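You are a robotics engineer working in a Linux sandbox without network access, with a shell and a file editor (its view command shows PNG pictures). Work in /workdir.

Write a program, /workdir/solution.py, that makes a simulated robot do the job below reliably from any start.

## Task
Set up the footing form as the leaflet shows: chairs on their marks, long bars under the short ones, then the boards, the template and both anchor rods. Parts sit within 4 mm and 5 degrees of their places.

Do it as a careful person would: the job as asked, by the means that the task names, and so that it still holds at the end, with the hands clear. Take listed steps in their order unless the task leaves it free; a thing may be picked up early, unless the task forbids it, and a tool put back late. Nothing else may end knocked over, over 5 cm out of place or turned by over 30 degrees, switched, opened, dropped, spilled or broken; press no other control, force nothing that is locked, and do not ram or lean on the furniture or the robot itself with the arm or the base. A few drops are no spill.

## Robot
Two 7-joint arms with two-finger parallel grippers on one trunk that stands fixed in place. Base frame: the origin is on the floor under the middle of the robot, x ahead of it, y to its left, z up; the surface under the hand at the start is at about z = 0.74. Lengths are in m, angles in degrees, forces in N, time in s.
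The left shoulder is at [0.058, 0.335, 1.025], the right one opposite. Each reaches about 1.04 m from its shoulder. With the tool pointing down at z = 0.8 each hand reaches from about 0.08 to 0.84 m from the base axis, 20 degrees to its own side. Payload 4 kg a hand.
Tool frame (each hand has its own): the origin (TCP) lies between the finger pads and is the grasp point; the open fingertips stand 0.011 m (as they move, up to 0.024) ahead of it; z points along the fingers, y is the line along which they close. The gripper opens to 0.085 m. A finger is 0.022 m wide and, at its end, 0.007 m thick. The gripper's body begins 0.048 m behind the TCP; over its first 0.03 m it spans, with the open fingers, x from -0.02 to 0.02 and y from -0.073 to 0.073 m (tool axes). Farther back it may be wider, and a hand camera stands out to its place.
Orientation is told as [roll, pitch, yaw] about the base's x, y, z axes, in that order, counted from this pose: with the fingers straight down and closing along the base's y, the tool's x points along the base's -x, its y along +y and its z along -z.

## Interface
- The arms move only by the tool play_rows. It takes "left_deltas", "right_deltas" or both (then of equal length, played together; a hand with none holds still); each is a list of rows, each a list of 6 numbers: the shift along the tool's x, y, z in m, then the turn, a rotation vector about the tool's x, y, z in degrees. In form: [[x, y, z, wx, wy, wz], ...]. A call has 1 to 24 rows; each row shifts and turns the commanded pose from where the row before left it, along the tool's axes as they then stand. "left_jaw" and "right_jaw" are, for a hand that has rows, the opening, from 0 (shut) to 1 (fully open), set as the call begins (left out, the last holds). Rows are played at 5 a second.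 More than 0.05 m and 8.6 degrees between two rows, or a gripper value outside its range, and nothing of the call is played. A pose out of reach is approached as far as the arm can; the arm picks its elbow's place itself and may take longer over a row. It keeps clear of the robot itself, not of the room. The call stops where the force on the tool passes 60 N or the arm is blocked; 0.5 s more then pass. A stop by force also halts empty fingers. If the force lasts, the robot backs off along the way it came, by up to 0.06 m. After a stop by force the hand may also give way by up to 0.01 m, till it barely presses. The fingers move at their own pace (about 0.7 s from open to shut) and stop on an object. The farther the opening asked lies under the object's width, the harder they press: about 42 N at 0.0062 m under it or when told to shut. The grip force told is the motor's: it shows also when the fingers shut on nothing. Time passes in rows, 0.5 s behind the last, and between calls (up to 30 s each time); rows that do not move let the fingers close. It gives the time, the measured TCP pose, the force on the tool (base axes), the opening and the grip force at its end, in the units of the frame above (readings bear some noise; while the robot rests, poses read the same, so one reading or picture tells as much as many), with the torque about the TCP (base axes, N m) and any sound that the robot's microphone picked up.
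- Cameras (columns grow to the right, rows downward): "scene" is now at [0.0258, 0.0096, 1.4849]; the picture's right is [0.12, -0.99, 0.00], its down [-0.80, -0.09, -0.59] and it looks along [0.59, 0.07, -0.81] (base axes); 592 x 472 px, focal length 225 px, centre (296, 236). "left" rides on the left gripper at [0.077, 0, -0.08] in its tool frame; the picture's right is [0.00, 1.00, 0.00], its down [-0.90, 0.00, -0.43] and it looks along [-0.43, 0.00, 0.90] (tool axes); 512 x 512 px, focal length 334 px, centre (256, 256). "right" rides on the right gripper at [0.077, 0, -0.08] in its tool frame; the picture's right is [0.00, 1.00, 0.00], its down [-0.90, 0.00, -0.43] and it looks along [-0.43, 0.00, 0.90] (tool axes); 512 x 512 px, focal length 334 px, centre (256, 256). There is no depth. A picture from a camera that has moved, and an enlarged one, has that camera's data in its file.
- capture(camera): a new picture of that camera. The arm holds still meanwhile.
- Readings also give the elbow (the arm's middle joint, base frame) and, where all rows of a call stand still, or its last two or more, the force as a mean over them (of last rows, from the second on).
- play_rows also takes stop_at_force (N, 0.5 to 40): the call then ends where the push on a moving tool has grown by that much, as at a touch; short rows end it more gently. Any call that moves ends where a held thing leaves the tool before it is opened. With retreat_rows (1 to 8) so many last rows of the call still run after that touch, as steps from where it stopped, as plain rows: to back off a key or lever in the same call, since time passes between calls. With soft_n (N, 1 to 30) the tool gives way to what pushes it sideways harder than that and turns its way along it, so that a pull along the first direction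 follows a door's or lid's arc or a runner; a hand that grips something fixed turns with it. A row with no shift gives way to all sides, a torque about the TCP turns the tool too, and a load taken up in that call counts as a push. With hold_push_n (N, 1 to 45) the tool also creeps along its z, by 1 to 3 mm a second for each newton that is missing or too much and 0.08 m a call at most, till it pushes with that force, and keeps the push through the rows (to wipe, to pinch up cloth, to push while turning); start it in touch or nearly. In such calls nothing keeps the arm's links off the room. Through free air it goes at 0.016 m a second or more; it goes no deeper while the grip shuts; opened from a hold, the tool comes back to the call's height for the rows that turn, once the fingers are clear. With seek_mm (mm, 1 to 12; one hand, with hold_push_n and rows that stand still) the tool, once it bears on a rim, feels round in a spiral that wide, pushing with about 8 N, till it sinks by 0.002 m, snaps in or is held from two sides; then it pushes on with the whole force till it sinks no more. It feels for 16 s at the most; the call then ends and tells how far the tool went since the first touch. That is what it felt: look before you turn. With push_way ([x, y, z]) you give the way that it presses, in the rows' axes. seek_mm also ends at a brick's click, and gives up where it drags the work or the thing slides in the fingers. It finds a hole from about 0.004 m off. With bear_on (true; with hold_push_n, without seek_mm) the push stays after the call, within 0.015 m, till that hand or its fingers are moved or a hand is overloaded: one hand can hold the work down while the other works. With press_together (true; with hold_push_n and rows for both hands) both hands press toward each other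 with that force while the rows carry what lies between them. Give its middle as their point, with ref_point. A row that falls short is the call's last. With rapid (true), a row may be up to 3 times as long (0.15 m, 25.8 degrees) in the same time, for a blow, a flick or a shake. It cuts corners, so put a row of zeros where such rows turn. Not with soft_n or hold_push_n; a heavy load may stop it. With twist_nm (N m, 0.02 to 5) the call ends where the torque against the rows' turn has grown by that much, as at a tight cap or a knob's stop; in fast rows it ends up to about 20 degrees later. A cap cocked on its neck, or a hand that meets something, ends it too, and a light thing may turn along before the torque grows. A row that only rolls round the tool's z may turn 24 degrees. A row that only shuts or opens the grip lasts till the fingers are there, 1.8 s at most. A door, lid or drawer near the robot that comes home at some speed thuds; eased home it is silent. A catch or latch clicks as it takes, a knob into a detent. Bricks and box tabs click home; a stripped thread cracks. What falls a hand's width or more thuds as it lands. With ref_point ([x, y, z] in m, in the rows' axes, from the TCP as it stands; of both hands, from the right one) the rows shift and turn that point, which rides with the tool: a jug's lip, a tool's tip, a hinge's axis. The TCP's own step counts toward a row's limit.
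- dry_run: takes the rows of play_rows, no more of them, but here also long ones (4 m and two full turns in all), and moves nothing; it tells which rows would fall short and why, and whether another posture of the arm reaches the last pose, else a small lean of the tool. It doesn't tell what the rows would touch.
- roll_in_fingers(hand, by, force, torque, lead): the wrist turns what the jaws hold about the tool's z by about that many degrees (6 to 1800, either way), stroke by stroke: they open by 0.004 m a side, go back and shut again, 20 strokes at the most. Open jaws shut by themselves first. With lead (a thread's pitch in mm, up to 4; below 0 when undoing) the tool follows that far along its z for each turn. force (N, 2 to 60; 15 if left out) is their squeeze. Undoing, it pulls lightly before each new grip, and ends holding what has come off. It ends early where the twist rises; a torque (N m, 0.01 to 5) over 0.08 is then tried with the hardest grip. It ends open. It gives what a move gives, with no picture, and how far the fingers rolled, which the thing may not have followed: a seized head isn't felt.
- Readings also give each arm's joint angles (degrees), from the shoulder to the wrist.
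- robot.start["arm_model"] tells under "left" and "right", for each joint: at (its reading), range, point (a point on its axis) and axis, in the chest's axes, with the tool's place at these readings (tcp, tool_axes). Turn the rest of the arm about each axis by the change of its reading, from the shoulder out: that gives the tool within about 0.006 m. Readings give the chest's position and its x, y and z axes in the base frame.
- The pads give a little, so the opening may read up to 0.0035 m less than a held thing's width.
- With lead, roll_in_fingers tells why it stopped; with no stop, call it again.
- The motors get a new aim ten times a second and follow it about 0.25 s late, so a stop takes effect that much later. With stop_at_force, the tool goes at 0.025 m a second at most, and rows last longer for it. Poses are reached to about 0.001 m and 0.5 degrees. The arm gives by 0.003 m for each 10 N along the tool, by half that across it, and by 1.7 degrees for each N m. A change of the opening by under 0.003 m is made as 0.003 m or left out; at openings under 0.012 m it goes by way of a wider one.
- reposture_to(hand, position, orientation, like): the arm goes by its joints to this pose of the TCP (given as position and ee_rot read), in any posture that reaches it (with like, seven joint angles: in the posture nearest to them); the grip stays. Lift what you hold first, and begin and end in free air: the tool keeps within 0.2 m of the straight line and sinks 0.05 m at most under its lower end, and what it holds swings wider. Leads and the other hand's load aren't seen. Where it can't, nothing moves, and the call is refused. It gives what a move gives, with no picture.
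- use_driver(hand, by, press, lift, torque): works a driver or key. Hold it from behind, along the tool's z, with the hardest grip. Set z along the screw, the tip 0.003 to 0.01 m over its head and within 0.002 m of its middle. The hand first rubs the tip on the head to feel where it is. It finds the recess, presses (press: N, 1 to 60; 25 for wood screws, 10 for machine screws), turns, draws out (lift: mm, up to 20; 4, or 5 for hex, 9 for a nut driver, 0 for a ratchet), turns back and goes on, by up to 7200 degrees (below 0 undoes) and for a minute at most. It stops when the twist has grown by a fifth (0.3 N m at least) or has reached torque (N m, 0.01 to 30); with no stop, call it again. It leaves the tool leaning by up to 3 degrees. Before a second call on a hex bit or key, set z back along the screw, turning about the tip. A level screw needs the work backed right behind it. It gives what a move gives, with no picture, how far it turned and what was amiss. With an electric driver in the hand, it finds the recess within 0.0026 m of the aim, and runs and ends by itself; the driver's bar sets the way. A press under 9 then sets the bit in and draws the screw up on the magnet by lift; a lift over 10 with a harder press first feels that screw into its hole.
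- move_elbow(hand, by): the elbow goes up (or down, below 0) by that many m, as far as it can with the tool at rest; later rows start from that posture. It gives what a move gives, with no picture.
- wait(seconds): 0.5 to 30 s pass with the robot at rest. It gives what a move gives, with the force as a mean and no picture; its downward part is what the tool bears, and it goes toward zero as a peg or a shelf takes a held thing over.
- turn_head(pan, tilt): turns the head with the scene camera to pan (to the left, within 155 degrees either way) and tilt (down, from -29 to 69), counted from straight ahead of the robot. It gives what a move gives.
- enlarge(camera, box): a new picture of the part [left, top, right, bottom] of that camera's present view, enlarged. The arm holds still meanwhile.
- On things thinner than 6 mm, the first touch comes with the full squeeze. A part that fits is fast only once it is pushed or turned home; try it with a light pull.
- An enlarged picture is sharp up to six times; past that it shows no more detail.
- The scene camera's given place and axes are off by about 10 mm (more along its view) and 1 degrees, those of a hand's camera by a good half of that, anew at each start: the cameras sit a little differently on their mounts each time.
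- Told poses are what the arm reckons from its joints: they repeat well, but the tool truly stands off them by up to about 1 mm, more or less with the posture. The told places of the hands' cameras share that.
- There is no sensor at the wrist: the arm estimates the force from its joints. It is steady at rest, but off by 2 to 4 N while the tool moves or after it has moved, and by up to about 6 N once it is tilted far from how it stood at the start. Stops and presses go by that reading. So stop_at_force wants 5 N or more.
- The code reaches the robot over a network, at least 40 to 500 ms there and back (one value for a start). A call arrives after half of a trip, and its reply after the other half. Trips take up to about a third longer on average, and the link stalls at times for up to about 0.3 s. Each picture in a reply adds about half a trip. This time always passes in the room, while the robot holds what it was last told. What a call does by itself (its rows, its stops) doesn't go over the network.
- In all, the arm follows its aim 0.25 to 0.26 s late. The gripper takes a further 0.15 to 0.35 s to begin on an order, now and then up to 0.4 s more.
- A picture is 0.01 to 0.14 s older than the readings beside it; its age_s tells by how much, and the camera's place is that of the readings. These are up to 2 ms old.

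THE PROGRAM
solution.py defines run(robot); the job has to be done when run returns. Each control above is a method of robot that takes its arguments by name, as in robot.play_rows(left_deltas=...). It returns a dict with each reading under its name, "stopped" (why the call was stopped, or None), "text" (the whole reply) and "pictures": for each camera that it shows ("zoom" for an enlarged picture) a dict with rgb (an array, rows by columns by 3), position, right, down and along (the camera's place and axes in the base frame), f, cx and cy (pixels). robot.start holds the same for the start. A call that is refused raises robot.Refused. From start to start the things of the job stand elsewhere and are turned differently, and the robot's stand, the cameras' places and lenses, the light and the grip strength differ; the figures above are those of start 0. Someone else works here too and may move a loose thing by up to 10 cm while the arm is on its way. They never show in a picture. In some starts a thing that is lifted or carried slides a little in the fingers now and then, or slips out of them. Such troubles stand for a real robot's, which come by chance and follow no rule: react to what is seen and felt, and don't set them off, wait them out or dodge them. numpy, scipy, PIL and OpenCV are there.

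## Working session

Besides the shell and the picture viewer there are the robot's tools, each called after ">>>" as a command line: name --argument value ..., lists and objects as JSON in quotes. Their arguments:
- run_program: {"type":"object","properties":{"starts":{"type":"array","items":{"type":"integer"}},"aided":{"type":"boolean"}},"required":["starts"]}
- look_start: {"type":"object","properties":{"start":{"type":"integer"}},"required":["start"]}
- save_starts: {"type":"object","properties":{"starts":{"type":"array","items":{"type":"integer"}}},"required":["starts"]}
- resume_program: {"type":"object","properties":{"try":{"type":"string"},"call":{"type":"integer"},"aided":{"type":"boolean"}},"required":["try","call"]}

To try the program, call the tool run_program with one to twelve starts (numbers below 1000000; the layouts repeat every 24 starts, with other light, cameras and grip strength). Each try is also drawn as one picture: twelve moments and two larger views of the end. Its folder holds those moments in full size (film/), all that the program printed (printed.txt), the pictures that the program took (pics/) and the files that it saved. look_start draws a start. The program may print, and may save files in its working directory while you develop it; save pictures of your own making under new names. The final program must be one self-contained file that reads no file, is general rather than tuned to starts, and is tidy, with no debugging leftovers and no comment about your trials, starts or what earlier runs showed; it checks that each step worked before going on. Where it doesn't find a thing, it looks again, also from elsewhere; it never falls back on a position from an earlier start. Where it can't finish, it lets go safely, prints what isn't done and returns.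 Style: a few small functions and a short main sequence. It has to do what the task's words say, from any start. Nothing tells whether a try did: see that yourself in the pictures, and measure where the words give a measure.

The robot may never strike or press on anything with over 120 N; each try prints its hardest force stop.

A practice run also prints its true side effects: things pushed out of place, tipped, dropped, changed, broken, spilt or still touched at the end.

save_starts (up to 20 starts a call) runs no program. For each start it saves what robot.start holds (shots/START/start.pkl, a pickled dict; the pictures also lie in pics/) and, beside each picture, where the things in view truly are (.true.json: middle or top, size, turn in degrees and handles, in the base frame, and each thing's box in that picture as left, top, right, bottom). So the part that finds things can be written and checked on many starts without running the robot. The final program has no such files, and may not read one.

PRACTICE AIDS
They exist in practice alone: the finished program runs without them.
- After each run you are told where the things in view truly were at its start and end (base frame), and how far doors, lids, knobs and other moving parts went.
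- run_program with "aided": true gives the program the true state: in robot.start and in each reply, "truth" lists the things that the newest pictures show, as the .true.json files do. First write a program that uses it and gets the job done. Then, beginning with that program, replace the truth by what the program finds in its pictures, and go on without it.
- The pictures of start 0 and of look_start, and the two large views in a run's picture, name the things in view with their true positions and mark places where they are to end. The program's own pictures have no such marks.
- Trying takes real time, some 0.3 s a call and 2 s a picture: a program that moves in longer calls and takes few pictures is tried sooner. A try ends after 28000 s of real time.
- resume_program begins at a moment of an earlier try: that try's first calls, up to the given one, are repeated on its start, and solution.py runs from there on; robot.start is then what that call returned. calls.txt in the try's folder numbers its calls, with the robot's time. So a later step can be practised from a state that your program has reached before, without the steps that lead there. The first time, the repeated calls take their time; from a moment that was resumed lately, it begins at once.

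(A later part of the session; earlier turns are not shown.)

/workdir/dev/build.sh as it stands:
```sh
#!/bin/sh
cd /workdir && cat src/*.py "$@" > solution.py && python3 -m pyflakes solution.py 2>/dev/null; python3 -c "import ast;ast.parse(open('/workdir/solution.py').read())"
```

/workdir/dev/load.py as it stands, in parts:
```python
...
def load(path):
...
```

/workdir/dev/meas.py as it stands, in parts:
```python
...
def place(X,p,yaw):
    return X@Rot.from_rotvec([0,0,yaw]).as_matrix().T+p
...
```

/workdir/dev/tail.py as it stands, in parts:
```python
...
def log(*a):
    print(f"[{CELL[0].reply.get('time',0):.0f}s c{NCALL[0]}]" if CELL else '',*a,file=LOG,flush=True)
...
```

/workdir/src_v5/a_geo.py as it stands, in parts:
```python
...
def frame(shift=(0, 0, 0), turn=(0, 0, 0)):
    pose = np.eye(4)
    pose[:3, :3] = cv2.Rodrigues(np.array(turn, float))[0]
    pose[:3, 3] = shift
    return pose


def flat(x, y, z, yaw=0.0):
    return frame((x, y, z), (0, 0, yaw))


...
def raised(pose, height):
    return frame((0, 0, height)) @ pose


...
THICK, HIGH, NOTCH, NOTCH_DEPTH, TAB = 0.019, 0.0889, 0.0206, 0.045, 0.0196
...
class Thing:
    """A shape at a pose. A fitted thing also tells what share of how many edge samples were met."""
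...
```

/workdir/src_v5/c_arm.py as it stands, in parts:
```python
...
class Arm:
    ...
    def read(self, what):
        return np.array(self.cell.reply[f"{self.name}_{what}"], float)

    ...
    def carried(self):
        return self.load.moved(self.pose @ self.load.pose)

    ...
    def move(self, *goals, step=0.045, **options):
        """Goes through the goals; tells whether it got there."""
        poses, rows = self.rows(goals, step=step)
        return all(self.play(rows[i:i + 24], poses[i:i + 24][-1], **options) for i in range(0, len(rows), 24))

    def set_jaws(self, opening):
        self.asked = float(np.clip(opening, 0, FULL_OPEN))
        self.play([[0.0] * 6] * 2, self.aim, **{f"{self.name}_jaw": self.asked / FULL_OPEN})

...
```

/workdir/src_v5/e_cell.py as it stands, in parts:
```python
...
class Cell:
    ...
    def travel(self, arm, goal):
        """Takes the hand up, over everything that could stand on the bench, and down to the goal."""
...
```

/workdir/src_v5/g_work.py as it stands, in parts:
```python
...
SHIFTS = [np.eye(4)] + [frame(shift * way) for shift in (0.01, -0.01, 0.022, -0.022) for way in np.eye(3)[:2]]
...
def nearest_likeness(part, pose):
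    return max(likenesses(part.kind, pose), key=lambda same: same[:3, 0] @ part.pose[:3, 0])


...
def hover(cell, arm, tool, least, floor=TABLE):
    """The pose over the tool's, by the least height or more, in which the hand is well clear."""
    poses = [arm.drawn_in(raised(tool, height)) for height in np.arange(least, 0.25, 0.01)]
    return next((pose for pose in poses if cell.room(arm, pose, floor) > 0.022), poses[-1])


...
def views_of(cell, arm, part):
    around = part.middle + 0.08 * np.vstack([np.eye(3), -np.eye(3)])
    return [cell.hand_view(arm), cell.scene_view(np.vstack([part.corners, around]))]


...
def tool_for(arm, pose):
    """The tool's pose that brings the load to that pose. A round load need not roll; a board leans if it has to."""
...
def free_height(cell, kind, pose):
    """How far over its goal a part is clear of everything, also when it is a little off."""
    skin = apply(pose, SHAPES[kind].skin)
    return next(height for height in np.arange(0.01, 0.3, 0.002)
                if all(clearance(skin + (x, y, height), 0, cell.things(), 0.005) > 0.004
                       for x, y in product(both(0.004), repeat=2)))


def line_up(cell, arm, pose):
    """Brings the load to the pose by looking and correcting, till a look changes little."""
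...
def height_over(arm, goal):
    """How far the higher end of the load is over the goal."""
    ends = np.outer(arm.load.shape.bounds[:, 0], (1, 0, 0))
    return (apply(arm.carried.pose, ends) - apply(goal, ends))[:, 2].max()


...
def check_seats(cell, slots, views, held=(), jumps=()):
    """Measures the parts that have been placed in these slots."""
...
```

```bash
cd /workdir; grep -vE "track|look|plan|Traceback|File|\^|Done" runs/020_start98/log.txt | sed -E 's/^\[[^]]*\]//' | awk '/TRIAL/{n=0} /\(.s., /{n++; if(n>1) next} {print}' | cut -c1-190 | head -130
```

```text
 FILL long board [0.655 0.079 0.752]
 TRIAL fine 0 0
    [('s', [793, -25, 804], -87.0, 0), ('s', [524, -38, 804], -88.0, 0), ('l', [655, 80, 891], 3.0, 0), ('l', [663, -142, 796], 3.0, 0)]
    48: h 47.7 xy [ 1.  -0.2] F [-0.  -1.  -2.6] M [ 0.09 -0.    0.17] 
    45: h 46.1 xy [ 0.2 -0.5] F [ 0.4 -1.  -2.1] M [0.16 0.01 0.22] 
    43: h 43.8 xy [ 0.9 -0.1] F [-1.1 -1.3  0. ] M [ 0.22 -0.05  0.12] 
    41: h 41.0 xy [ 0.5 -0.7] F [-2.2 -1.1  1.3] M [ 0.23 -0.3   0.23] 
    39: h 40.3 xy [ 0.2 -0.3] F [-1.5 -1.7  1.3] M [-0.05 -0.28  0.14] 
    37: h 37.8 xy [-0.2  0.1] F [-2.4 -2.4  3.1] M [-0.06 -0.14  0.16] 
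    34: h 37.4 xy [-0.2  0.1] F [-2.5 -2.1  5.6] M [-0.1  -0.02  0.19] 
    30: h 37.0 xy [-0.3  0.1] F [-7.2  0.2 15.7] M [0.   0.26 0.12] 
    25: h 32.5 xy [ 2.5 -0.2] F [-5.8  0.3 21.8] M [ 0.17 -0.03  0.18] 
    seen: h 33.3 xy [2.7 1.1] F [-5.8  0.3 21.8] M [ 0.17 -0.03  0.18] 
    play failed left None [0.0159 0.0153] [ 10.7  46.9 -32.8  68.1  36.3  62.5 -49.4] [ 1.6 -0.4 -3.1]
 TRIAL plain 0 0
    [('s', [794, -25, 804], -87.0, 0), ('s', [523, -36, 804], -88.0, 0), ('l', [655, 80, 897], 2.0, 4), ('l', [664, -141, 796], 2.0, 0)]
    48: h 49.3 xy [0.5 0.9] F [ 0.2 -0.2 -3.5] M [0.01 0.13 0.01] 
    25: h 30.3 xy [1.  0.5] F [-1.1  0.7  5.5] M [0.09 0.38 0.  ] 
    seen: h 31.4 xy [1.7 0.7] F [-1.1  0.7  5.5] M [0.09 0.38 0.  ] 
 TRIAL soft1 0 0
    [('s', [794, -26, 804], -87.0, 0), ('s', [523, -36, 804], -88.0, 0), ('l', [653, 78, 896], 2.0, 3), ('l', [664, -142, 797], 2.0, 0)]
    48: h 47.6 xy [0.3 0.1] F [-1.2 -0.5 -1.4] M [ 0.1  -0.15  0.04] 
    25: h 30.7 xy [-1.6  0.4] F [-3.  -0.8  2.1] M [ 0.12 -0.08 -0.11] 
       ts allow a turn about the tool's z of: [240.0, -180.0] | chest position: [-0.0001, 0.0, 1.0248] | chest axes: [[1.0, 0.0001, 0.0], [-0.0001, 1.0, 0.0001], [0.0, -0.0001, 1.0]] | head 
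    seen: h 31.6 xy [-2. -0.] F [-3.  -0.8  2.1] M [ 0.12 -0.08 -0.11] 
 TRIAL soft3 0 0
    [('s', [796, -26, 804], -88.0, 0), ('s', [525, -36, 804], -88.0, 0), ('l', [656, 80, 895], 2.0, 5), ('l', [664, -142, 796], 2.0, 0)]
    48: h 46.6 xy [0.1 0.1] F [-1.7 -0.  -1.3] M [-0.05  0.1   0.09] 
    25: h 27.2 xy [0. 1.] F [-2.3 -1.6  3.1] M [0.14 0.01 0.29] 
       joints allow a turn about the tool's z of: [240.0, -180.0] | chest position: [-0.0002, 0.0001, 1.0248] | chest axes: [[1.0, 0.0, 0.0001], [0.0, 1.0, 0.0], [-0.0001, 0.0, 1.0]] | head 
    seen: h 28.1 xy [0.4 1. ] F [-2.3 -1.6  3.1] M [0.14 0.01 0.29] 
 TRIAL fine -1.5 0
    [('s', [797, -26, 804], -88.0, 0), ('s', [525, -36, 804], -89.0, 0), ('l', [655, 79, 896], 2.0, 4), ('l', [664, -142, 796], 2.0, 0)]
    48: h 48.3 xy [-1.7 -0.1] F [ 1.  -0.3 -3. ] M [0.16 0.09 0.12] 
    45: h 46.0 xy [-1.8 -0.1] F [ 0.8  0.3 -1.8] M [-0.09  0.13 -0.04] 
    43: h 43.2 xy [-1.2 -0.1] F [ 0.7  0.8 -1.5] M [-0.03  0.13 -0.01] 
    41: h 42.5 xy [-0.9 -0. ] F [1.8 0.6 0.7] M [0.06 0.35 0.  ] 
    39: h 39.1 xy [-1.6 -0.1] F [ 0.1  0.2 -2.9] M [-0.03  0.04  0.17] 
    37: h 36.7 xy [-1.8 -1.2] F [ 0.6  0.2 -2.3] M [-0.06  0.07  0.11] 
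    34: h 33.8 xy [-1.2 -0.4] F [-0.1  0.  -1.5] M [ 0.1  -0.01  0.12] 
    30: h 30.5 xy [-1.2  0.7] F [-0.5 -0.3 -0.3] M [0.02 0.13 0.16] 
    25: h 25.1 xy [-1.7  0. ] F [ 0.   0.9 -0.9] M [0.15 0.06 0.19] 
    seen: h 25.7 xy [-1.6 -0. ] F [ 0.   0.9 -0.9] M [0.15 0.06 0.19] 
 TRIAL plain -1.5 0
    [('s', [796, -27, 804], -88.0, 0), ('s', [524, -37, 804], -88.0, 0), ('l', [654, 78, 898], 2.0, 2), ('l', [664, -142, 796], 2.0, 0)]
    48: h 48.2 xy [-1.9  0.2] F [ 0.7 -1.4 -2.1] M [0.21 0.05 0.14] 
    25: h 24.8 xy [-1.6 -0.1] F [-0.  -0.7 -1.7] M [ 0.24 -0.03  0.09] 
    seen: h 24.7 xy [-2.  -0.2] F [-0.  -0.7 -1.7] M [ 0.24 -0.03  0.09] 
 TRIAL soft1 -1.5 0
    [('s', [796, -27, 804], -88.0, 0), ('s', [524, -37, 804], -88.0, 0), ('l', [653, 78, 896], 2.0, 3), ('l', [664, -142, 796], 2.0, 0)]
    48: h 47.6 xy [-1.7 -0.1] F [ 0.9 -1.  -1.4] M [0.15 0.11 0.1 ] 
    25: h 25.2 xy [-1.5 -0.4] F [-0.1 -0.8 -2.2] M [0.28 0.03 0.21] 
       ] | left joints allow a turn about the tool's z of: [240.0, -180.0] | chest position: [-0.0001, 0.0001, 1.0248] | chest axes: [[1.0, 0.0, 0.0], [0.0, 1.0, 0.0], [0.0, 0.0, 1.0]] | hea
    seen: h 26.0 xy [-2.2 -0.3] F [-0.1 -0.8 -2.2] M [0.28 0.03 0.21] 
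 TRIAL soft1 1.5 0
    [('s', [796, -27, 804], -88.0, 0), ('s', [524, -37, 804], -88.0, 0), ('l', [656, 78, 897], 2.0, 3), ('l', [664, -143, 797], 2.0, 0)]
    48: h 47.4 xy [2.1 1. ] F [ 0.3 -0.9 -1.7] M [0.06 0.09 0.08] 
    25: h 29.0 xy [1.3 1.4] F [-2.1  0.2  1.8] M [-0.   -0.1   0.02] 
       joints allow a turn about the tool's z of: [240.0, -180.0] | chest position: [-0.0002, 0.0001, 1.0248] | chest axes: [[1.0, 0.0, 0.0001], [0.0, 1.0, 0.0], [-0.0001, 0.0, 1.0]] | head 
    seen: h 28.3 xy [1.2 1.2] F [-2.1  0.2  1.8] M [-0.   -0.1   0.02] 
 TRIAL soft3 1.5 0
    [('s', [797, -27, 804], -88.0, 0), ('s', [525, -37, 804], -89.0, 0), ('l', [657, 79, 896], 2.0, 3), ('l', [664, -143, 796], 2.0, 0)]
    48: h 46.4 xy [1.4 0.8] F [ 0.1 -0.5 -2.9] M [0.05 0.05 0.05] 
    25: h 29.1 xy [ 1.4 -0.1] F [-2.   2.1  3.3] M [ 0.12 -0.03  0.11] 
       joints allow a turn about the tool's z of: [240.0, -180.0] | chest position: [-0.0003, 0.0001, 1.0248] | chest axes: [[1.0, 0.0, 0.0002], [0.0, 1.0, 0.0], [-0.0002, 0.0, 1.0]] | head 
    seen: h 29.3 xy [ 1.  -0.4] F [-2.   2.1  3.3] M [ 0.12 -0.03  0.11] 
 TRIAL fine 1.5 0
    [('s', [797, -27, 804], -88.0, 0), ('s', [526, -37, 804], -89.0, 0), ('l', [657, 79, 896], 2.0, 3), ('l', [664, -143, 797], 2.0, 0)]
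    48: h 47.0 xy [2.5 0.2] F [ 0.8  0.1 -3.1] M [-0.05  0.1   0.15] 
    45: h 44.8 xy [1.8 0.4] F [ 0.5 -0.1 -2.5] M [0.   0.09 0.14] 
    43: h 42.7 xy [2.1 0.3] F [-0.9 -1.  -2.9] M [ 0.25 -0.14  0.08] 
    41: h 40.6 xy [1.9 0.6] F [ 0.3 -0.8 -2.1] M [0.24 0.01 0.07] 
    39: h 38.7 xy [1.5 0.4] F [ 1.3 -0.8 -1.7] M [0.16 0.32 0.06] 
    37: h 37.0 xy [1.9 0.4] F [ 0.5 -0.3 -1.8] M [0.13 0.16 0.22] 
    34: h 33.7 xy [1.6 0.6] F [ 0.   0.1 -2.1] M [-0.03  0.    0.16] 
    30: h 30.6 xy [ 1.9 -0.4] F [ 0.6  1.  -2.3] M [-0.02  0.15  0.12] 
    25: h 29.4 xy [ 1.3 -0.5] F [-0.6  1.4  3. ] M [0.1  0.09 0.22] 
    seen: h 29.5 xy [ 1.  -0.4] F [-0.6  1.4  3. ] M [0.1  0.09 0.22] 
 TRIAL soft1 0 2
    [('s', [797, -27, 804], -88.0, 0), ('s', [526, -37, 804], -89.0, 0), ('l', [656, 80, 897], 2.0, 3), ('l', [664, -143, 796], 2.0, 0)]
    48: h 47.4 xy [-0.   2.3] F [ 1.  -0.1 -2.2] M [-0.02  0.21  0.14] 
    25: h 27.2 xy [-0.8  2.3] F [-1.2 -0.1 -0.5] M [ 0.19  0.   -0.02] 
       joints allow a turn about the tool's z of: [240.0, -180.0] | chest position: [-0.0002, 0.0001, 1.0248] | chest axes: [[1.0, 0.0, 0.0001], [0.0, 1.0, 0.0], [-0.0001, 0.0, 1.0]] | head 
    seen: h 26.5 xy [-1.2  1.7] F [-1.2 -0.1 -0.5] M [ 0.19  0.   -0.02] 
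 TRIAL plain 0 2
    [('s', [797, -26, 804], -88.0, 0), ('s', [526, -36, 804], -89.0, 0), ('l', [657, 81, 895], 2.0, 3), ('l', [664, -142, 796], 2.0, 0)]
    48: h 49.1 xy [1.  1.3] F [-0.1 -1.3 -2.8] M [0.17 0.05 0.26] 
    25: h 28.5 xy [0.2 1.7] F [-0.7 -0.6  2.3] M [0.05 0.05 0.17] 
    seen: h 28.3 xy [-0.1  2. ] F [-0.7 -0.6  2.3] M [0.05 0.05 0.17] 
 TRIAL soft1 -3 0
    [('s', [797, -26, 804], -88.0, 0), ('s', [525, -34, 804], -89.0, 0), ('l', [653, 80, 897], 2.0, 3), ('l', [664, -141, 797], 2.0, 1)]
    48: h 48.6 xy [-2.6  0.4] F [ 0.1 -0.9 -1.6] M [0.22 0.1  0.12] 
    25: h 24.5 xy [-2.2 -0.4] F [ 1.   0.2 -0.9] M [-0.02  0.18  0.04] 
       ] | left joints allow a turn about the tool's z of: [240.0, -180.0] | chest position: [-0.0001, 0.0001, 1.0248] | chest axes: [[1.0, 0.0, 0.0], [0.0, 1.0, 0.0], [0.0, 0.0, 1.0]] | hea
    seen: h 25.1 xy [-2.5 -0.2] F [ 1.   0.2 -0.9] M [-0.02  0.18  0.04] 
 TRIAL soft3 -3 0
    [('s', [796, -26, 804], -88.0, 0), ('s', [523, -36, 804], -88.0, 0), ('l', [652, 78, 896], 2.0, 2), ('l', [664, -142, 796], 2.0, 0)]
    48: h 48.1 xy [-1.8  0.3] F [-0.2 -0.9 -1.2] M [0.17 0.05 0.17] 
    25: h 27.4 xy [-3.6  1.2] F [ 0.6 -0.3 -1.4] M [-0.06  0.    0.11] 
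       ] | left joints allow a turn about the tool's z of: [240.0, -180.0] | chest position: [-0.0001, 0.0001, 1.0248] | chest axes: [[1.0, 0.0, 0.0], [0.0, 1.0, 0.0], [0.0, 0.0, 1.0]] | hea
    seen: h 29.2 xy [-3.6  0.7] F [ 0.6 -0.3 -1.4] M [-0.06  0.    0.11] 
 TRIAL plain -3 0
    [('s', [796, -27, 804], -88.0, 0), ('s', [523, -37, 804], -87.0, 0), ('l', [651, 78, 897], 2.0, 4), ('l', [664, -142, 797], 2.0, 0)]
    48: h 47.9 xy [-2.2 -0.5] F [ 0.7 -0.3 -1.3] M [0.08 0.18 0.14] 
    25: h 26.1 xy [-2.9 -0.2] F [ 2.1 -1.6 -2. ] M [ 0.2  -0.03  0.23] 
    seen: h 26.3 xy [-2.9 -0.3] F [ 2.1 -1.6 -2. ] M [ 0.2  -0.03  0.23] 
 TRIAL soft1 0 -2
    [('s', [796, -28, 804], -88.0, 0), ('s', [523, -37, 804], -88.0, 0), ('l', [655, 76, 896], 2.0, 4), ('l', [664, -143, 797], 2.0, 0)]
    48: h 49.3 xy [ 2.  -1.5] F [-0.4  1.8 -2.7] M [0.1  0.03 0.02] 
    25: h 29.6 xy [-0.2 -1.4] F [-1.8  2.2  3. ] M [ 0.09 -0.01  0.18] 
       allow a turn about the tool's z of: [240.0, -180.0] | chest position: [-0.0002, 0.0001, 1.0248] | chest axes: [[1.0, 0.0, 0.0001], [0.0, 1.0, -0.0001], [-0.0001, 0.0001, 1.0]] | head 
    seen: h 29.2 xy [-0.5 -1.9] F [-1.8  2.2  3. ] M [ 0.09 -0.01  0.18] 
 TRIAL plain 0 -2
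    [('s', [797, -28, 804], -88.0, 0), ('s', [524, -39, 804], -88.0, 0), ('l', [655, 76, 897], 2.0, 4), ('l', [664, -144, 797], 2.0, 1)]
    48: h 47.5 xy [ 0.5 -1. ] F [ 0.4 -0.7 -2.8] M [0.16 0.21 0.29] 
    25: h 27.4 xy [ 0.5 -1. ] F [-2.5  2.5  1.7] M [0.13 0.07 0.27] 
    seen: h 27.4 xy [ 0.6 -1.1] F [-2.5  2.5  1.7] M [0.13 0.07 0.27] 
    try: _run(robot)
    build(cell)
    try: r=f(*a,**k)
    fill(cell, next(slot for slot in cell.slots if not slot.part))
    try: r=f(*a,**k)

 FINAL 11 [(np.float64(2.0), 'long bar'), (np.float64(1.7), 'short board'), (np.float64(1.5), 'short board')]
 filled 11 setbacks 1 real 539s cpu 17s
```

```bash
cd /workdir && grep -E "track|TRIAL" runs/020_start98/log.txt | sed -E 's/^\[[^]]*\]//' | cut -c1-150 | head -24; python - <<'EOF'
import cv2,numpy as np,glob
ims=[cv2.imread(f'runs/020_start98/o{n:03d}_track.jpg') for n in (9,)]
cv2.imwrite('/tmp/crop.jpg',ims[0])
EOF
```

```text
 TRIAL fine 0 0
   track long board [-0.5  0.3  0.1] dy0.2 s0.82/267 fits 1 inhand [-0.7  0.3  0.5] [-0.6  0.1 -0.1] open 0.0188 #3
   track long board [ 0.7  1.1 -6.5] dy-0.1 s0.78/234 fits 2 inhand [-0.3 -0.6 -0.1] [-0.2  0.2 -0.4] open 0.0188 #4
 TRIAL plain 0 0
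   track long board [-0.8  0.6 -6.4] dy0.4 s0.85/261 fits 1 inhand [-1.  -0.3  0.4] [ 0.   0.2 -0.2] open 0.0188 #5
   track long board [ 0.1  0.9 -7.1] dy0.5 s0.80/234 fits 1 inhand [-0.4 -0.7 -0.1] [-0.   0.3 -0.5] open 0.0188 #6
 TRIAL soft1 0 0
   track long board [ 0.7  0.9 -6.4] dy0.1 s0.84/267 fits 1 inhand [-0.2 -0.4  0.1] [ 0.3  0.3 -0.2] open 0.0188 #7
   track long board [ 0.1  0.9 -7.1] dy0.3 s0.75/239 fits 2 inhand [-0.2 -0.3  0. ] [-0.   0.1 -0.1] open 0.0188 #8
 TRIAL soft3 0 0
   track long board [-0.5 -0.1 -6.6] dy0.3 s0.83/260 fits 1 inhand [-0.6 -0.2  0.2] [ 0.   0.1 -0.1] open 0.0188 #9
   track long board [ 0.1  0.8 -7. ] dy0.3 s0.80/227 fits 2 inhand [-0.4 -0.6 -0.1] [-0.3  0.3 -0.3] open 0.0188 #10
 TRIAL fine -1.5 0
   track long board [ 0.8  0.9 -6. ] dy0.2 s0.81/258 fits 1 inhand [-0.3 -0.4 -0. ] [-0.1  0.2 -0.2] open 0.0188 #11
   track long board [ 0.9  0.1 -7.1] dy0.0 s0.81/234 fits 1 inhand [-0.6 -0.   0.1] [ 0.2  0.5 -0.1] open 0.0188 #12
 TRIAL plain -1.5 0
   track long board [ 0.3  0.7 -7.3] dy-0.0 s0.84/264 fits 1 inhand [-0.9 -0.3  0.4] [ 0.1  0.6 -0.1] open 0.0188 #13
   track long board [-0.1 -0.1 -7.7] dy0.0 s0.84/234 fits 1 inhand [-1.3 -0.1  0.3] [ 0.2  0.6 -0.2] open 0.0188 #14
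 TRIAL soft1 -1.5 0
   track long board [ 0.9  0.2 -6.6] dy0.0 s0.83/264 fits 1 inhand [ 0.2 -0.4 -0.2] [ 0.1  0.3 -0.2] open 0.0188 #15
   track long board [ 0.1  0.3 -7.2] dy0.0 s0.87/264 fits 1 inhand [-0.6 -0.5  0.2] [ 0.1  0.7 -0.2] open 0.0188 #16
   track long board [ 0.9  0.8 -7. ] dy0.2 s0.77/234 fits 2 inhand [-0.6 -0.3  0.1] [ 0.3  0.1 -0.2] open 0.0188 #17
 TRIAL soft1 1.5 0
   track long board [ 0.7  0.2 -5.8] dy0.1 s0.83/261 fits 1 inhand [ 0.1 -0.5 -0.2] [ 0.2  0.3 -0.2] open 0.0188 #18
```

View /tmp/crop.jpg

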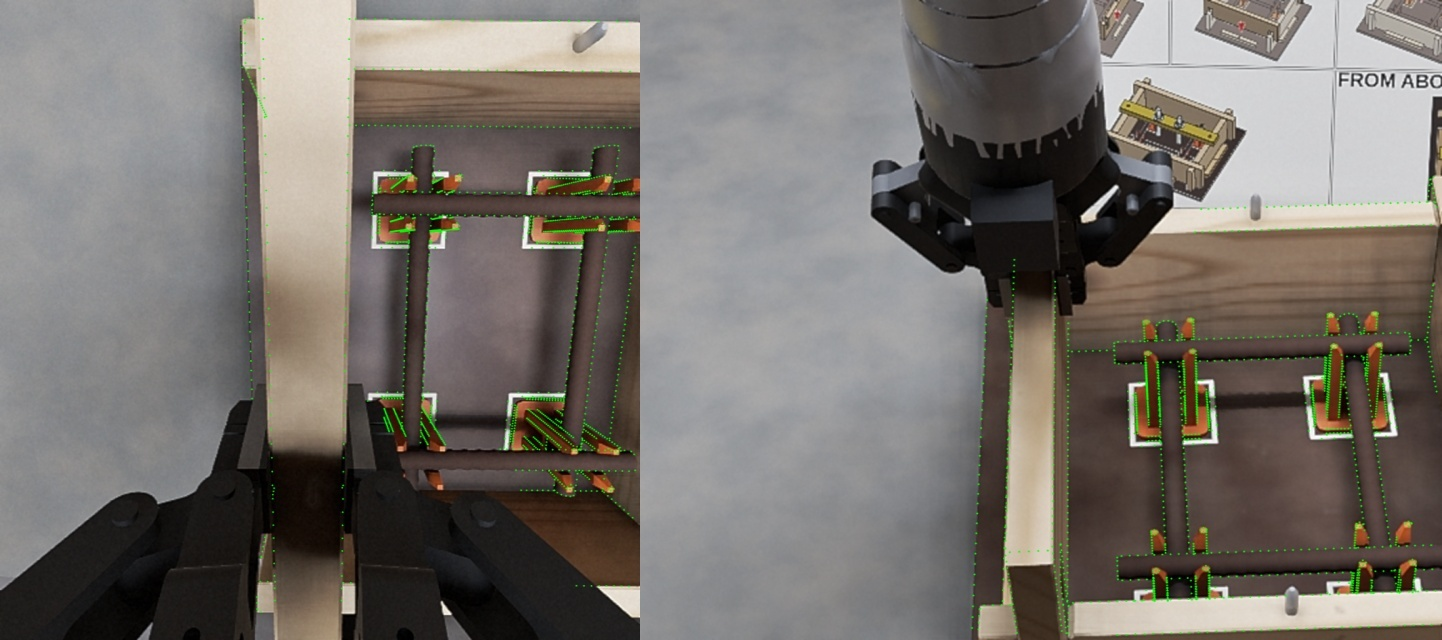

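```bash
cd /workdir && for s in 102 114 117 104; do echo "== $s"; awk '/FILL short board/{f=1} /FILL template/{f=0} f' runs/019_start$s/log.txt | grep -E "FILL long|inspect (short|long) board|track long|look long|sink|NOT DOWN|SETBACK|plan long" | awk '/FILL long/{n++} n>=1 || /inspect short/' | sed -E 's/^\[[^]]*\]//; s/ others.*//; s/ open .*#/ #/; s/long board //' | cut -c1-135 | awk '/plan/{p++; if(p%2) next} {print}' | head -27; done
```

```text
== 102
   inspect short board [-0.4  0.6  0.5] dy0.1 s0.89/505 off [0.  0.2 0. ] [0. 0. 0.]
   inspect short board [0.5 0.2 0.4] dy-0.0 s0.89/517 off [-2.  -0.4 -0. ] [-0.  -0.  -0.1]
   inspect short board [0.2 0.5 0.4] dy0.2 s0.88/520 off [-0.4 -0.4 -0. ] [-0. -0.  0.]
 FILL [0.736 0.118 0.752]
   look [-1.6  1.4  0.1] dy0.7 s0.95/120 92/262 89/161 #54
   look [-1.6  1.   0.1] dy0.6 s0.91/106 94/213 96/161 #55
  plan [0.625 0.438 0.74 ] l 2.8 g[-6. 96.] [c0.7 lean25 tw-14 L0.453 o31] [c1.0 lean25 tw-81 L0.686 o37]
   track [ 1.1  0.1 -1. ] dy-0.6 s0.87/426 fits 1 inhand [ 0.9 -0.8  0.9] [0.4 0.1 0.8] #56
   track [ 1.1  0.2 -1.6] dy-0.2 s0.90/417 fits 1 inhand [ 1.2 -1.1  0.9] [0.5 0.  0.9] #57
    sink to 33: at 37.6 off [-0.2 -0.7] ang 0.4 [ 1.6 -2.5  2.1] 
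   track [ 1.5  0.3 -1.2] dy-0.0 s0.89/358 fits 1 inhand [ 1.5 -1.3  1.8] [ 0.2 -1.3  0.9] #58
   NOT DOWN [-0.1 -2.  35.9] [ 1.6 -2.5  2.1]
   track [ 0.9  0.5 -1.3] dy0.1 s0.89/417 fits 1 inhand [ 1.  -1.1  1.6] [ 0.1 -2.1  0.9] #59
   track [ 1.3 -0.1 -0.9] dy0.1 s0.89/420 fits 1 inhand [ 0.9 -1.1  2.3] [ 0.  -2.2  0.9] #60
    sink to 33: at 38.7 off [-0.   0.7] ang 0.2 [-1.1 -1.3  5.9] 
   track [ 0.9  0.  -1.3] dy-0.0 s0.89/362 fits 1 inhand [ 1.5 -1.1  1.3] [ 0.1 -2.   0.9] #61
   NOT DOWN [-0.   0.6 39.6] [-1.1 -1.3  5.9]
   track [ 0.9  0.2 -0.9] dy0.2 s0.88/421 fits 1 inhand [ 1.1 -1.3  1.1] [ 0.3 -1.7  1. ] #62
    sink to 33: at 41.9 off [ 0.  -0.1] ang 0.1 [-1.4  0.1 -1.9] stop
   track [ 0.7  0.3 -0.9] dy0.3 s0.88/375 fits 1 inhand [ 1.2 -1.2  0.8] [ 0.3 -1.5  0.8] #63
   NOT DOWN [-0.1  0.  42. ] [-1.4  0.1 -1.9]
   track [ 0.9  0.8 -1.3] dy0.3 s0.89/417 fits 1 inhand [ 0.8 -0.9  1.5] [ 0.4 -1.6  0.8] #64
    sink to 33: at 35.3 off [-0.8 -3. ] ang 0.3 [-0.8 -3.3  2.6] 
   track [ 0.5  0.2 -1.7] dy-0.2 s0.89/354 fits 1 inhand [ 1.2 -1.   1.2] [ 0.2 -3.1  0.8] #65
   NOT DOWN [-0.8 -3.7 35.4] [-0.8 -3.3  2.6]
   track [ 0.6  0.6 -1.4] dy-0.0 s0.89/417 fits 1 inhand [ 1.3 -1.   1.2] [ 0.4 -4.   0.8] #66
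   track [ 1.4  0.3 -1.2] dy-0.2 s0.90/416 fits 1 inhand [ 1.6 -1.2  1.3] [ 0.4 -4.   0.8] #67
== 114
   inspect short board [-0.4 -0.1  0.4] dy-0.2 s0.89/486 off [ 0.2  0.3 -0. ] [-0.  0.  0.]
   inspect short board [ 1.3 -0.3  0.4] dy-0.1 s0.84/511 off [ 0.1 -0.1 -0. ] [ 0.  -0.   0.1]
 FILL [ 0.75  -0.056  0.752]
   look [ 2.2 -0.3  0.1] dy0.1 s0.95/128 87/277 100/245 #57
   look [ 2.2 -0.3  0.1] dy0.1 s0.98/104 90/232 100/229 #58
  plan [0.642 0.33  0.74 ] l 25.5 g[-58.  96.] [c7.9 lean35 tw1 L0.354 o27] [c13.5 lean35 tw-83 L0.726 o37]
   track [ 0.9  0.3 -0.9] dy-0.5 s0.86/392 fits 1 inhand [-1.8  0.1 -1.2] [0.2 0.1 0.4] #59
   track [0.6 0.7 0.1] dy-0.2 s0.87/392 fits 1 inhand [-2.2  0.1 -1.6] [0.3 0.2 0.4] #60
    sink to 33: at 36.4 off [-0.6 -0.8] ang 1.6 [-0.1 -4.8  6.3] 
   track [ 0.7  0.  -1.4] dy-0.3 s0.91/319 fits 2 inhand [-1.1  0.3 -0.4] [ 0.3 -2.7  0.5] #61
   NOT DOWN [-1.8 -3.  36.3] [-0.1 -4.8  6.3]
 SETBACK in insert the short board seems to have been pushed from its place ['[  0.4  -3.9 -59.8] dy-0.2 s0.57/327', 'short board [ 0.9
 SETBACK in recheck the short board is not where it should be ['rod block [ 0.761 -0.344  0.76 ] y90 s1.00', 'short board [56.6 -7.8 -0
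 FILL [ 0.75  -0.056  0.752]
   look [ 2.3  0.2 -0. ] dy0.2 s0.99/127 100/183 #66
   look [ 2.4  0.3 -0. ] dy0.2 s0.99/123 100/177 #67
  plan [0.67  0.294 0.74 ] r 5.0 g[-31.  86.] [c3.0 lean45 tw-60 L0.726 o37] [c0.6 lean45 tw82 L0.672 o37]
   track [ 1.4  1.1 -0.7] dy0.0 s0.93/398 fits 1 inhand [-1.1 -0.   2.5] [ 0.2 -0.4 -0.3] #68
   track [ 0.1 -0.4 -0.6] dy0.1 s0.93/390 fits 1 inhand [-0.4  0.8 -0.9] [-0.2 -0.1 -0.6] #69
   track [-0.4 -0.1 -0.4] dy0.3 s0.95/391 fits 1 inhand [-0.2  0.8 -1.6] [-0.2  0.2 -0.8] #70
    sink to 33: at 32.2 off [-1.  -0.1] ang 0.4 [-0.4 -0.1 -1.6] 
   track [ 1.2 -0.1 -0.9] dy-0.0 s0.91/317 fits 1 inhand [-1.2  1.  -1.1] [-0.2 -1.5 -1.1] #71
    sink to 5: at 5.4 off [-0.6 -0.2] ang 0.4 [ 1.3 -0.4 -1.9] 
    sink to -2: at -0.3 off [-0.8 -0.6] ang 0.2 [-1.6 -0.5  1.6] 
   inspect [ 0.2 -0.3 -0.9] dy-0.2 s0.90/428 off [ 0.3  1.8 -0. ] [-0.1 -0.  -0.1]
 FILL [ 0.529 -0.035  0.752]
   look [ 1.1 -0.1  0. ] dy0.5 s0.91/112 99/154 #73
== 117
   inspect short board [1.1 0.4 0.5] dy-0.3 s0.88/469 off [-0.2  0.   0. ] [-0.   0.  -0.1]
   inspect short board [-0.7  0.3  0.4] dy-0.2 s0.88/483 off [-0.2  0.2 -0. ] [ 0.   0.  -0.1]
 FILL [0.74  0.045 0.752]
   look [1.7 0.7 0.1] dy-0.2 s0.91/128 90/272 99/274 #50
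   look [1.7 0.2 0.1] dy-0.2 s0.95/106 88/221 100/252 #51
  plan [0.642 0.43  0.74 ] l 4.3 g[-6. 96.] [c0.8 lean25 tw-12 L0.466 o31] [c2.4 lean25 tw-79 L0.711 o37]
   track [-0.5 -0.   0.4] dy-0.1 s0.88/419 fits 1 inhand [-2.9  1.1  2.7] [0.1 0.1 0.2] #52
   track [ 0.5  0.2 -0.6] dy-0.2 s0.89/411 fits 2 inhand [-1.4 -0.2 -0.5] [0.5 0.1 0.3] #53
   track [ 1.  -0.2 -0.9] dy-0.2 s0.90/418 fits 1 inhand [-1.3 -0.3 -0.3] [0.5 0.1 0.4] #54
    sink to 33: at 34.4 off [-1.3  1.2] ang 0.2 [ 0.5 -0.1 -3.1] 
   track [ 1.  -0.7 -0.7] dy0.0 s0.92/359 fits 1 inhand [-0.3 -0.7  0.3] [ 0.3 -0.3  0.4] #55
    sink to 5: at 5.7 off [-0.9  0.8] ang 0.2 [-0.5  1.  -1.6] 
    sink to -2: at -0.1 off [-1.1  1. ] ang 0.2 [ 0.9  1.7 -1.5] 
   inspect [ 0.7 -0.   0.1] dy-0.7 s0.93/437 off [ 1.9  2.4 -0. ] [-0.  -0.   0.3]
 FILL [0.518 0.053 0.752]
   look [-0.3 -0.1  0.1] dy-0.3 s0.95/122 100/218 #57
   look [-0.3  0.4  0.1] dy-0.3 s0.87/98 99/182 #58
  plan [0.651 0.388 0.74 ] l 0.2 g[-3. 87.] [c0.0 lean15 tw-5 L0.522 o37] [c0.2 lean15 tw-68 L0.515 o37]
   track [ 0.5  0.4 -0.7] dy-0.6 s0.88/392 fits 1 inhand [ 0.3 -0.4  0.5] [ 0.6 -0.   0.1] #59
    sink to 33: at 34.4 off [-0.2  1.9] ang 0.3 [1.2 2.3 1. ] 
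   track [ 0.7  0.4 -0.1] dy0.6 s0.89/340 fits 1 inhand [ 1.1 -0.2  0.2] [ 0.4  1.9 -0.2] #60
   NOT DOWN [-0.4  1.7 34.6] [1.2 2.3 1. ]
   track [ 1.2  0.3 -0.9] dy0.1 s0.92/402 fits 1 inhand [0.4 0.4 1.5] [ 0.7  3.2 -0.1] #61
   track [ 1.1  0.  -1.4] dy-0.0 s0.89/398 fits 1 inhand [ 0.6 -0.3  1.2] [ 0.8  3.4 -0. ] #62
    sink to 33: at 33.3 off [-0.6  0.3] ang 0.2 [ 1.   0.4 -1.9] 
   track [ 0.5  0.1 -0.6] dy0.0 s0.85/347 fits 1 inhand [ 0.8 -0.1  0.9] [0.7 3.8 0.1] #63
    sink to 5: at 10.1 off [0.1 0.4] ang 0.3 [ 1.   0.4 -0.7] stop
== 104
   inspect short board [0.8 0.9 0.5] dy0.3 s0.85/527 off [-1.  -0.9  0. ] [0.  0.  0.3]
   inspect short board [-1.1 -0.1  0.4] dy0.0 s0.88/510 off [-0.  -0.3 -0. ] [-0. -0.  0.]
 FILL [0.787 0.114 0.752]
   look [-0.2  0.3  0. ] dy0.1 s0.98/124 98/247 99/264 #58
   look [ 1.8 -0.1  0. ] dy0.0 s0.98/112 92/208 100/246 #59
  plan [0.642 0.48  0.74 ] l 5.0 g[-8. 96.] [c0.6 lean35 tw-20 L0.429 o31] [c3.1 lean35 tw-83 L0.721 o37]
   track [ 0.7  1.2 -1. ] dy0.6 s0.85/381 fits 1 inhand [-2.2 -0.3 -2. ] [ 0.8 -0.2  0. ] #60
   track [0.2 1.7 0.3] dy-0.0 s0.85/387 fits 1 inhand [-1.3 -0.8 -2.8] [1.  0.1 0.3] #61
   track [-0.1  1.2 -0.8] dy0.0 s0.86/392 fits 1 inhand [-2.1 -0.5 -1. ] [0.8 0.  0.1] #62
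   track [ 0.1  1.3 -1.1] dy0.0 s0.86/389 fits 1 inhand [-2.3 -0.5 -1. ] [0.8 0.1 0.1] #63
    sink to 33: at 40.2 off [ 0.8 -0.2] ang 0.4 [-1.2 -0.9 -5. ] stop
   track [ 0.2  1.1 -0.5] dy0.3 s0.85/345 fits 1 inhand [-2.4 -0.4 -1.8] [ 1.   0.8 -0.2] #64
   NOT DOWN [ 0.3  0.3 40.3] [-1.2 -0.9 -5. ]
   track [ 0.6  1.9 -1.2] dy0.2 s0.86/390 fits 1 inhand [-3.1 -0.  -1.1] [ 0.8  0.9 -0.1] #65
    sink to 33: at 33.2 off [-0.  -0.4] ang 0.2 [ 0.1 -1.1 -4.6] 
   track [ 0.4  1.5 -1.1] dy0.2 s0.85/339 fits 1 inhand [-2.9 -0.1 -1. ] [ 1.   0.9 -0.1] #66
    sink to 5: at 4.5 off [-1.  -1.4] ang 0.3 [-0.1 -1.4 -2.7] 
    sink to -2: at -0.1 off [-1.  -1.2] ang 0.2 [-0.6 -1.6 -2. ] 
   inspect [ 0.1  2.  -0.9] dy0.0 s0.91/453 off [-1.3  1.4 -0. ] [-0.   0.  -0.1]
 FILL [0.566 0.098 0.752]
   look [-0.2  1.2 -0. ] dy0.5 s0.93/108 97/185 #68
   look [-0.2  0.8 -0. ] dy0.4 s0.88/88 100/141 #69
  plan [0.664 0.432 0.74 ] l 0.2 g[-3. 87.] [c0.0 lean15 tw-14 L0.542 o37] [c0.2 lean15 tw-69 L0.537 o37]
   track [ 0.3 -0.2 -1. ] dy0.3 s0.91/362 fits 1 inhand [ 0.2 -0.4  0.6] [ 0.3  0.1 -0. ] #70
    sink to 33: at 35.2 off [ 0.2 -0.3] ang 0.4 [-0.2  0.3 -4.2] 
   track [-0.1 -0.1 -1. ] dy-0.2 s0.91/305 fits 1 inhand [ 0.3 -0.1  1.3] [ 0.3 -0.  -0.1] #71
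    sink to 5: at 7.7 off [ 0.1 -0.8] ang 0.5 [ 0.4 -2.1 -2.3] 
```

```bash
cd /workdir && grep "FILL long" runs/019_start102/log.txt | head -2; cat > dev/x_insert.py <<'EOF'

RESUME='/workdir/runs/019_start102/s455.pkl'
class Done(Exception): pass
def state(arm,goal,tag):
    d=(inv(goal)@arm.carried.pose)
    log(f'   {tag}: h {height_over(arm,goal)*1000:.1f} xy',np.round(d[:2,3]*1000,1),'F',np.round(goal[:3,:3].T@arm.read('force'),1),'stop'*bool(arm.cell.reply['stopped']))
def boards():
    return [(t['name'][0],np.round(np.array(t['centre'])*1000).astype(int).tolist(),int(t['yaw']),t['tilt']) for t in CELL[0].robot.capture(camera='scene')['truth'] if 'form board' in t['name'] and t['centre'][1]<0.3]
def insert(cell,plan,slot):
    arm, planned = plan.arm, Thing(slot.kind, plan.place.part)
    goal = nearest_likeness(planned, slot.goal())
    height = free_height(cell, slot.kind, goal)
    cell.travel(arm, hover(cell, arm, planned.pose @ inv(arm.load.pose), height + 0.01))
    for dx,dy in TRIALS:
        goal0=nearest_likeness(planned, slot.goal()); goal=goal0@flat(dx/1000,dy/1000,0)
        log('TRIAL',dx,dy); line_up(cell,arm,raised(goal,height)); log('  before',boards())
        at=lambda h:tool_for(arm,raised(goal,h/1000))
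        arm.move(at(48),step=0.005); state(arm,goal0,'48')
        arm.move(at(39),step=0.002,stop_at_force=8); state(arm,goal0,39); log('  caught',boards())
        arm.set_jaws(THICK+0.004); arm.set_jaws(THICK+0.004); b=boards(); log('  loose ',b)
        z=[t[1][2] for t in b if t[0]=='l'][0]/1000-0.7965; b=[t[1] for t in b if t[0]=='l'][0]
        arm.set_jaws(0.037); arm.load.pose=arm.grasp=inv(plan.grip.tool)
        arm.move(tool_for(arm,frame((b[0]/1000-goal[0,3],b[1]/1000-goal[1,3],z))@goal),step=0.005,stop_at_force=8)
        arm.set_jaws(THICK-0.008); arm.move(raised(arm.pose,height-z),step=0.004); log('  lifted',boards())
        with suppress(Setback): check_seats(cell, slot.supports, views_of(cell, arm, arm.carried), [arm.carried], SHIFTS[:1])
    raise Done()
TRIALS=[(0,0),(0,1.5),(0,-1.5),(1.5,0),(-1.5,0),(0,2.5),(0,-2.5),(2.5,0),(-2.5,0),(2,2),(-2,-2),(0,0)]
EOF
ls runs/019_start102/s4*.pkl
```

```text
[430s c209] FILL long bar [0.675 0.115 0.788]
[486s c240] FILL long bar [0.575 0.112 0.788]
runs/019_start102/s426.pkl
runs/019_start102/s459.pkl
```

```bash
cd /workdir && grep "FILL long board" runs/019_start102/log.txt | head -1; sed -i 's/s455/s459/' dev/x_insert.py; dev/build.sh dev/common.py dev/tail.py dev/x_insert.py
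```

```text
[900s c459] FILL long board [0.736 0.118 0.752]
```

>>> resume_program --try "019_start102" --call 459 --aided true

```text
start 102: the program ran to its end; ended at 3644 s after 1496 calls; force stops 0; side effects: none; picture: runs/021_start102/film.png
truly, at the start (base frame, m): casting board middle [0.624, 0.113, 0.753], turned -88.0 degrees; bar chair middle [0.55, -0.386, 0.77], turned 159.0 degrees; bar chair middle [0.465, -0.252, 0.77], turned -169.0 degrees; bar chair middle [0.927, -0.235, 0.77], turned -91.0 degrees; bar chair middle [0.65, -0.356, 0.77], turned 48.0 degrees; long rebar middle [0.607, -0.152, 0.759], turned -9.0 degrees; long rebar middle [0.709, -0.446, 0.746], turned -163.0 degrees; short rebar middle [0.601, -0.193, 0.759], turned -9.0 degrees; short rebar middle [0.588, -0.276, 0.759], turned -9.0 degrees; short form board middle [0.64, 0.33, 0.792], turned 0.0 degrees; short form board middle [0.606, 0.377, 0.792], turned 1.0 degrees; long form board middle [0.627, 0.437, 0.784], turned -1.0 degrees; long form board middle [0.64, 0.48, 0.784], turned 0.0 degrees; anchor template middle [0.781, 0.607, 0.749], turned 32.0 degrees; anchor rod middle [0.819, -0.212, 0.753], turned -179.0 degrees; anchor rod middle [0.705, -0.274, 0.753], turned 165.0 degrees
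truly, at the end (base frame, m): casting board middle [0.628, 0.113, 0.753], turned -88.0 degrees; bar chair middle [0.581, 0.036, 0.782], turned -178.0 degrees; bar chair middle [0.68, 0.039, 0.782], turned -88.0 degrees; bar chair middle [0.575, 0.186, 0.782], turned -88.0 degrees; bar chair middle [0.674, 0.191, 0.782], turned 93.0 degrees; long rebar middle [0.578, 0.111, 0.788], turned 92.0 degrees; long rebar middle [0.677, 0.115, 0.788], turned -88.0 degrees; short rebar middle [0.631, 0.037, 0.801], turned 2.0 degrees; short rebar middle [0.625, 0.189, 0.801], turned 3.0 degrees; short form board middle [0.621, 0.249, 0.804], turned 3.0 degrees; short form board middle [0.597, -0.02, 0.804], turned 1.0 degrees; long form board middle [0.58, 0.579, 0.784], turned 45.0 degrees; long form board middle [0.622, 0.38, 0.784], turned 0.0 degrees; anchor template middle [0.781, 0.607, 0.749], turned 32.0 degrees; bar rest middle [0.597, -0.214, 0.751], turned -99.0 degrees; rod block middle [0.761, -0.195, 0.76], turned -90.0 degrees
Looking again: the fingers do not hold the long board
Looking again: the fingers do not hold the long board
Looking again: the fingers do not hold the long board
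Looking again: the fingers do not hold the long board
Looking again: the fingers do not hold the long board
Looking again: the fingers do not hold the long board
Looking again: the fingers do not hold the long board
Looking again: the fingers do not hold the long board
Looking again: the long board does not come to sit
Looking again: the fingers do not hold the long board
Looking again: the fingers do not hold the long board
Looking again: the fingers do not hold the long board
Looking again: the fingers do not hold the long board
Looking again: the fingers do not hold the long board
Looking again: the fingers do not hold the long board
EXC IndexError('list index out of range')
10 [(np.float64(36.2), 'short board'), (np.float64(2.0), 'short board')]
filled 9 setbacks 15 real 2611s cpu 133s
```

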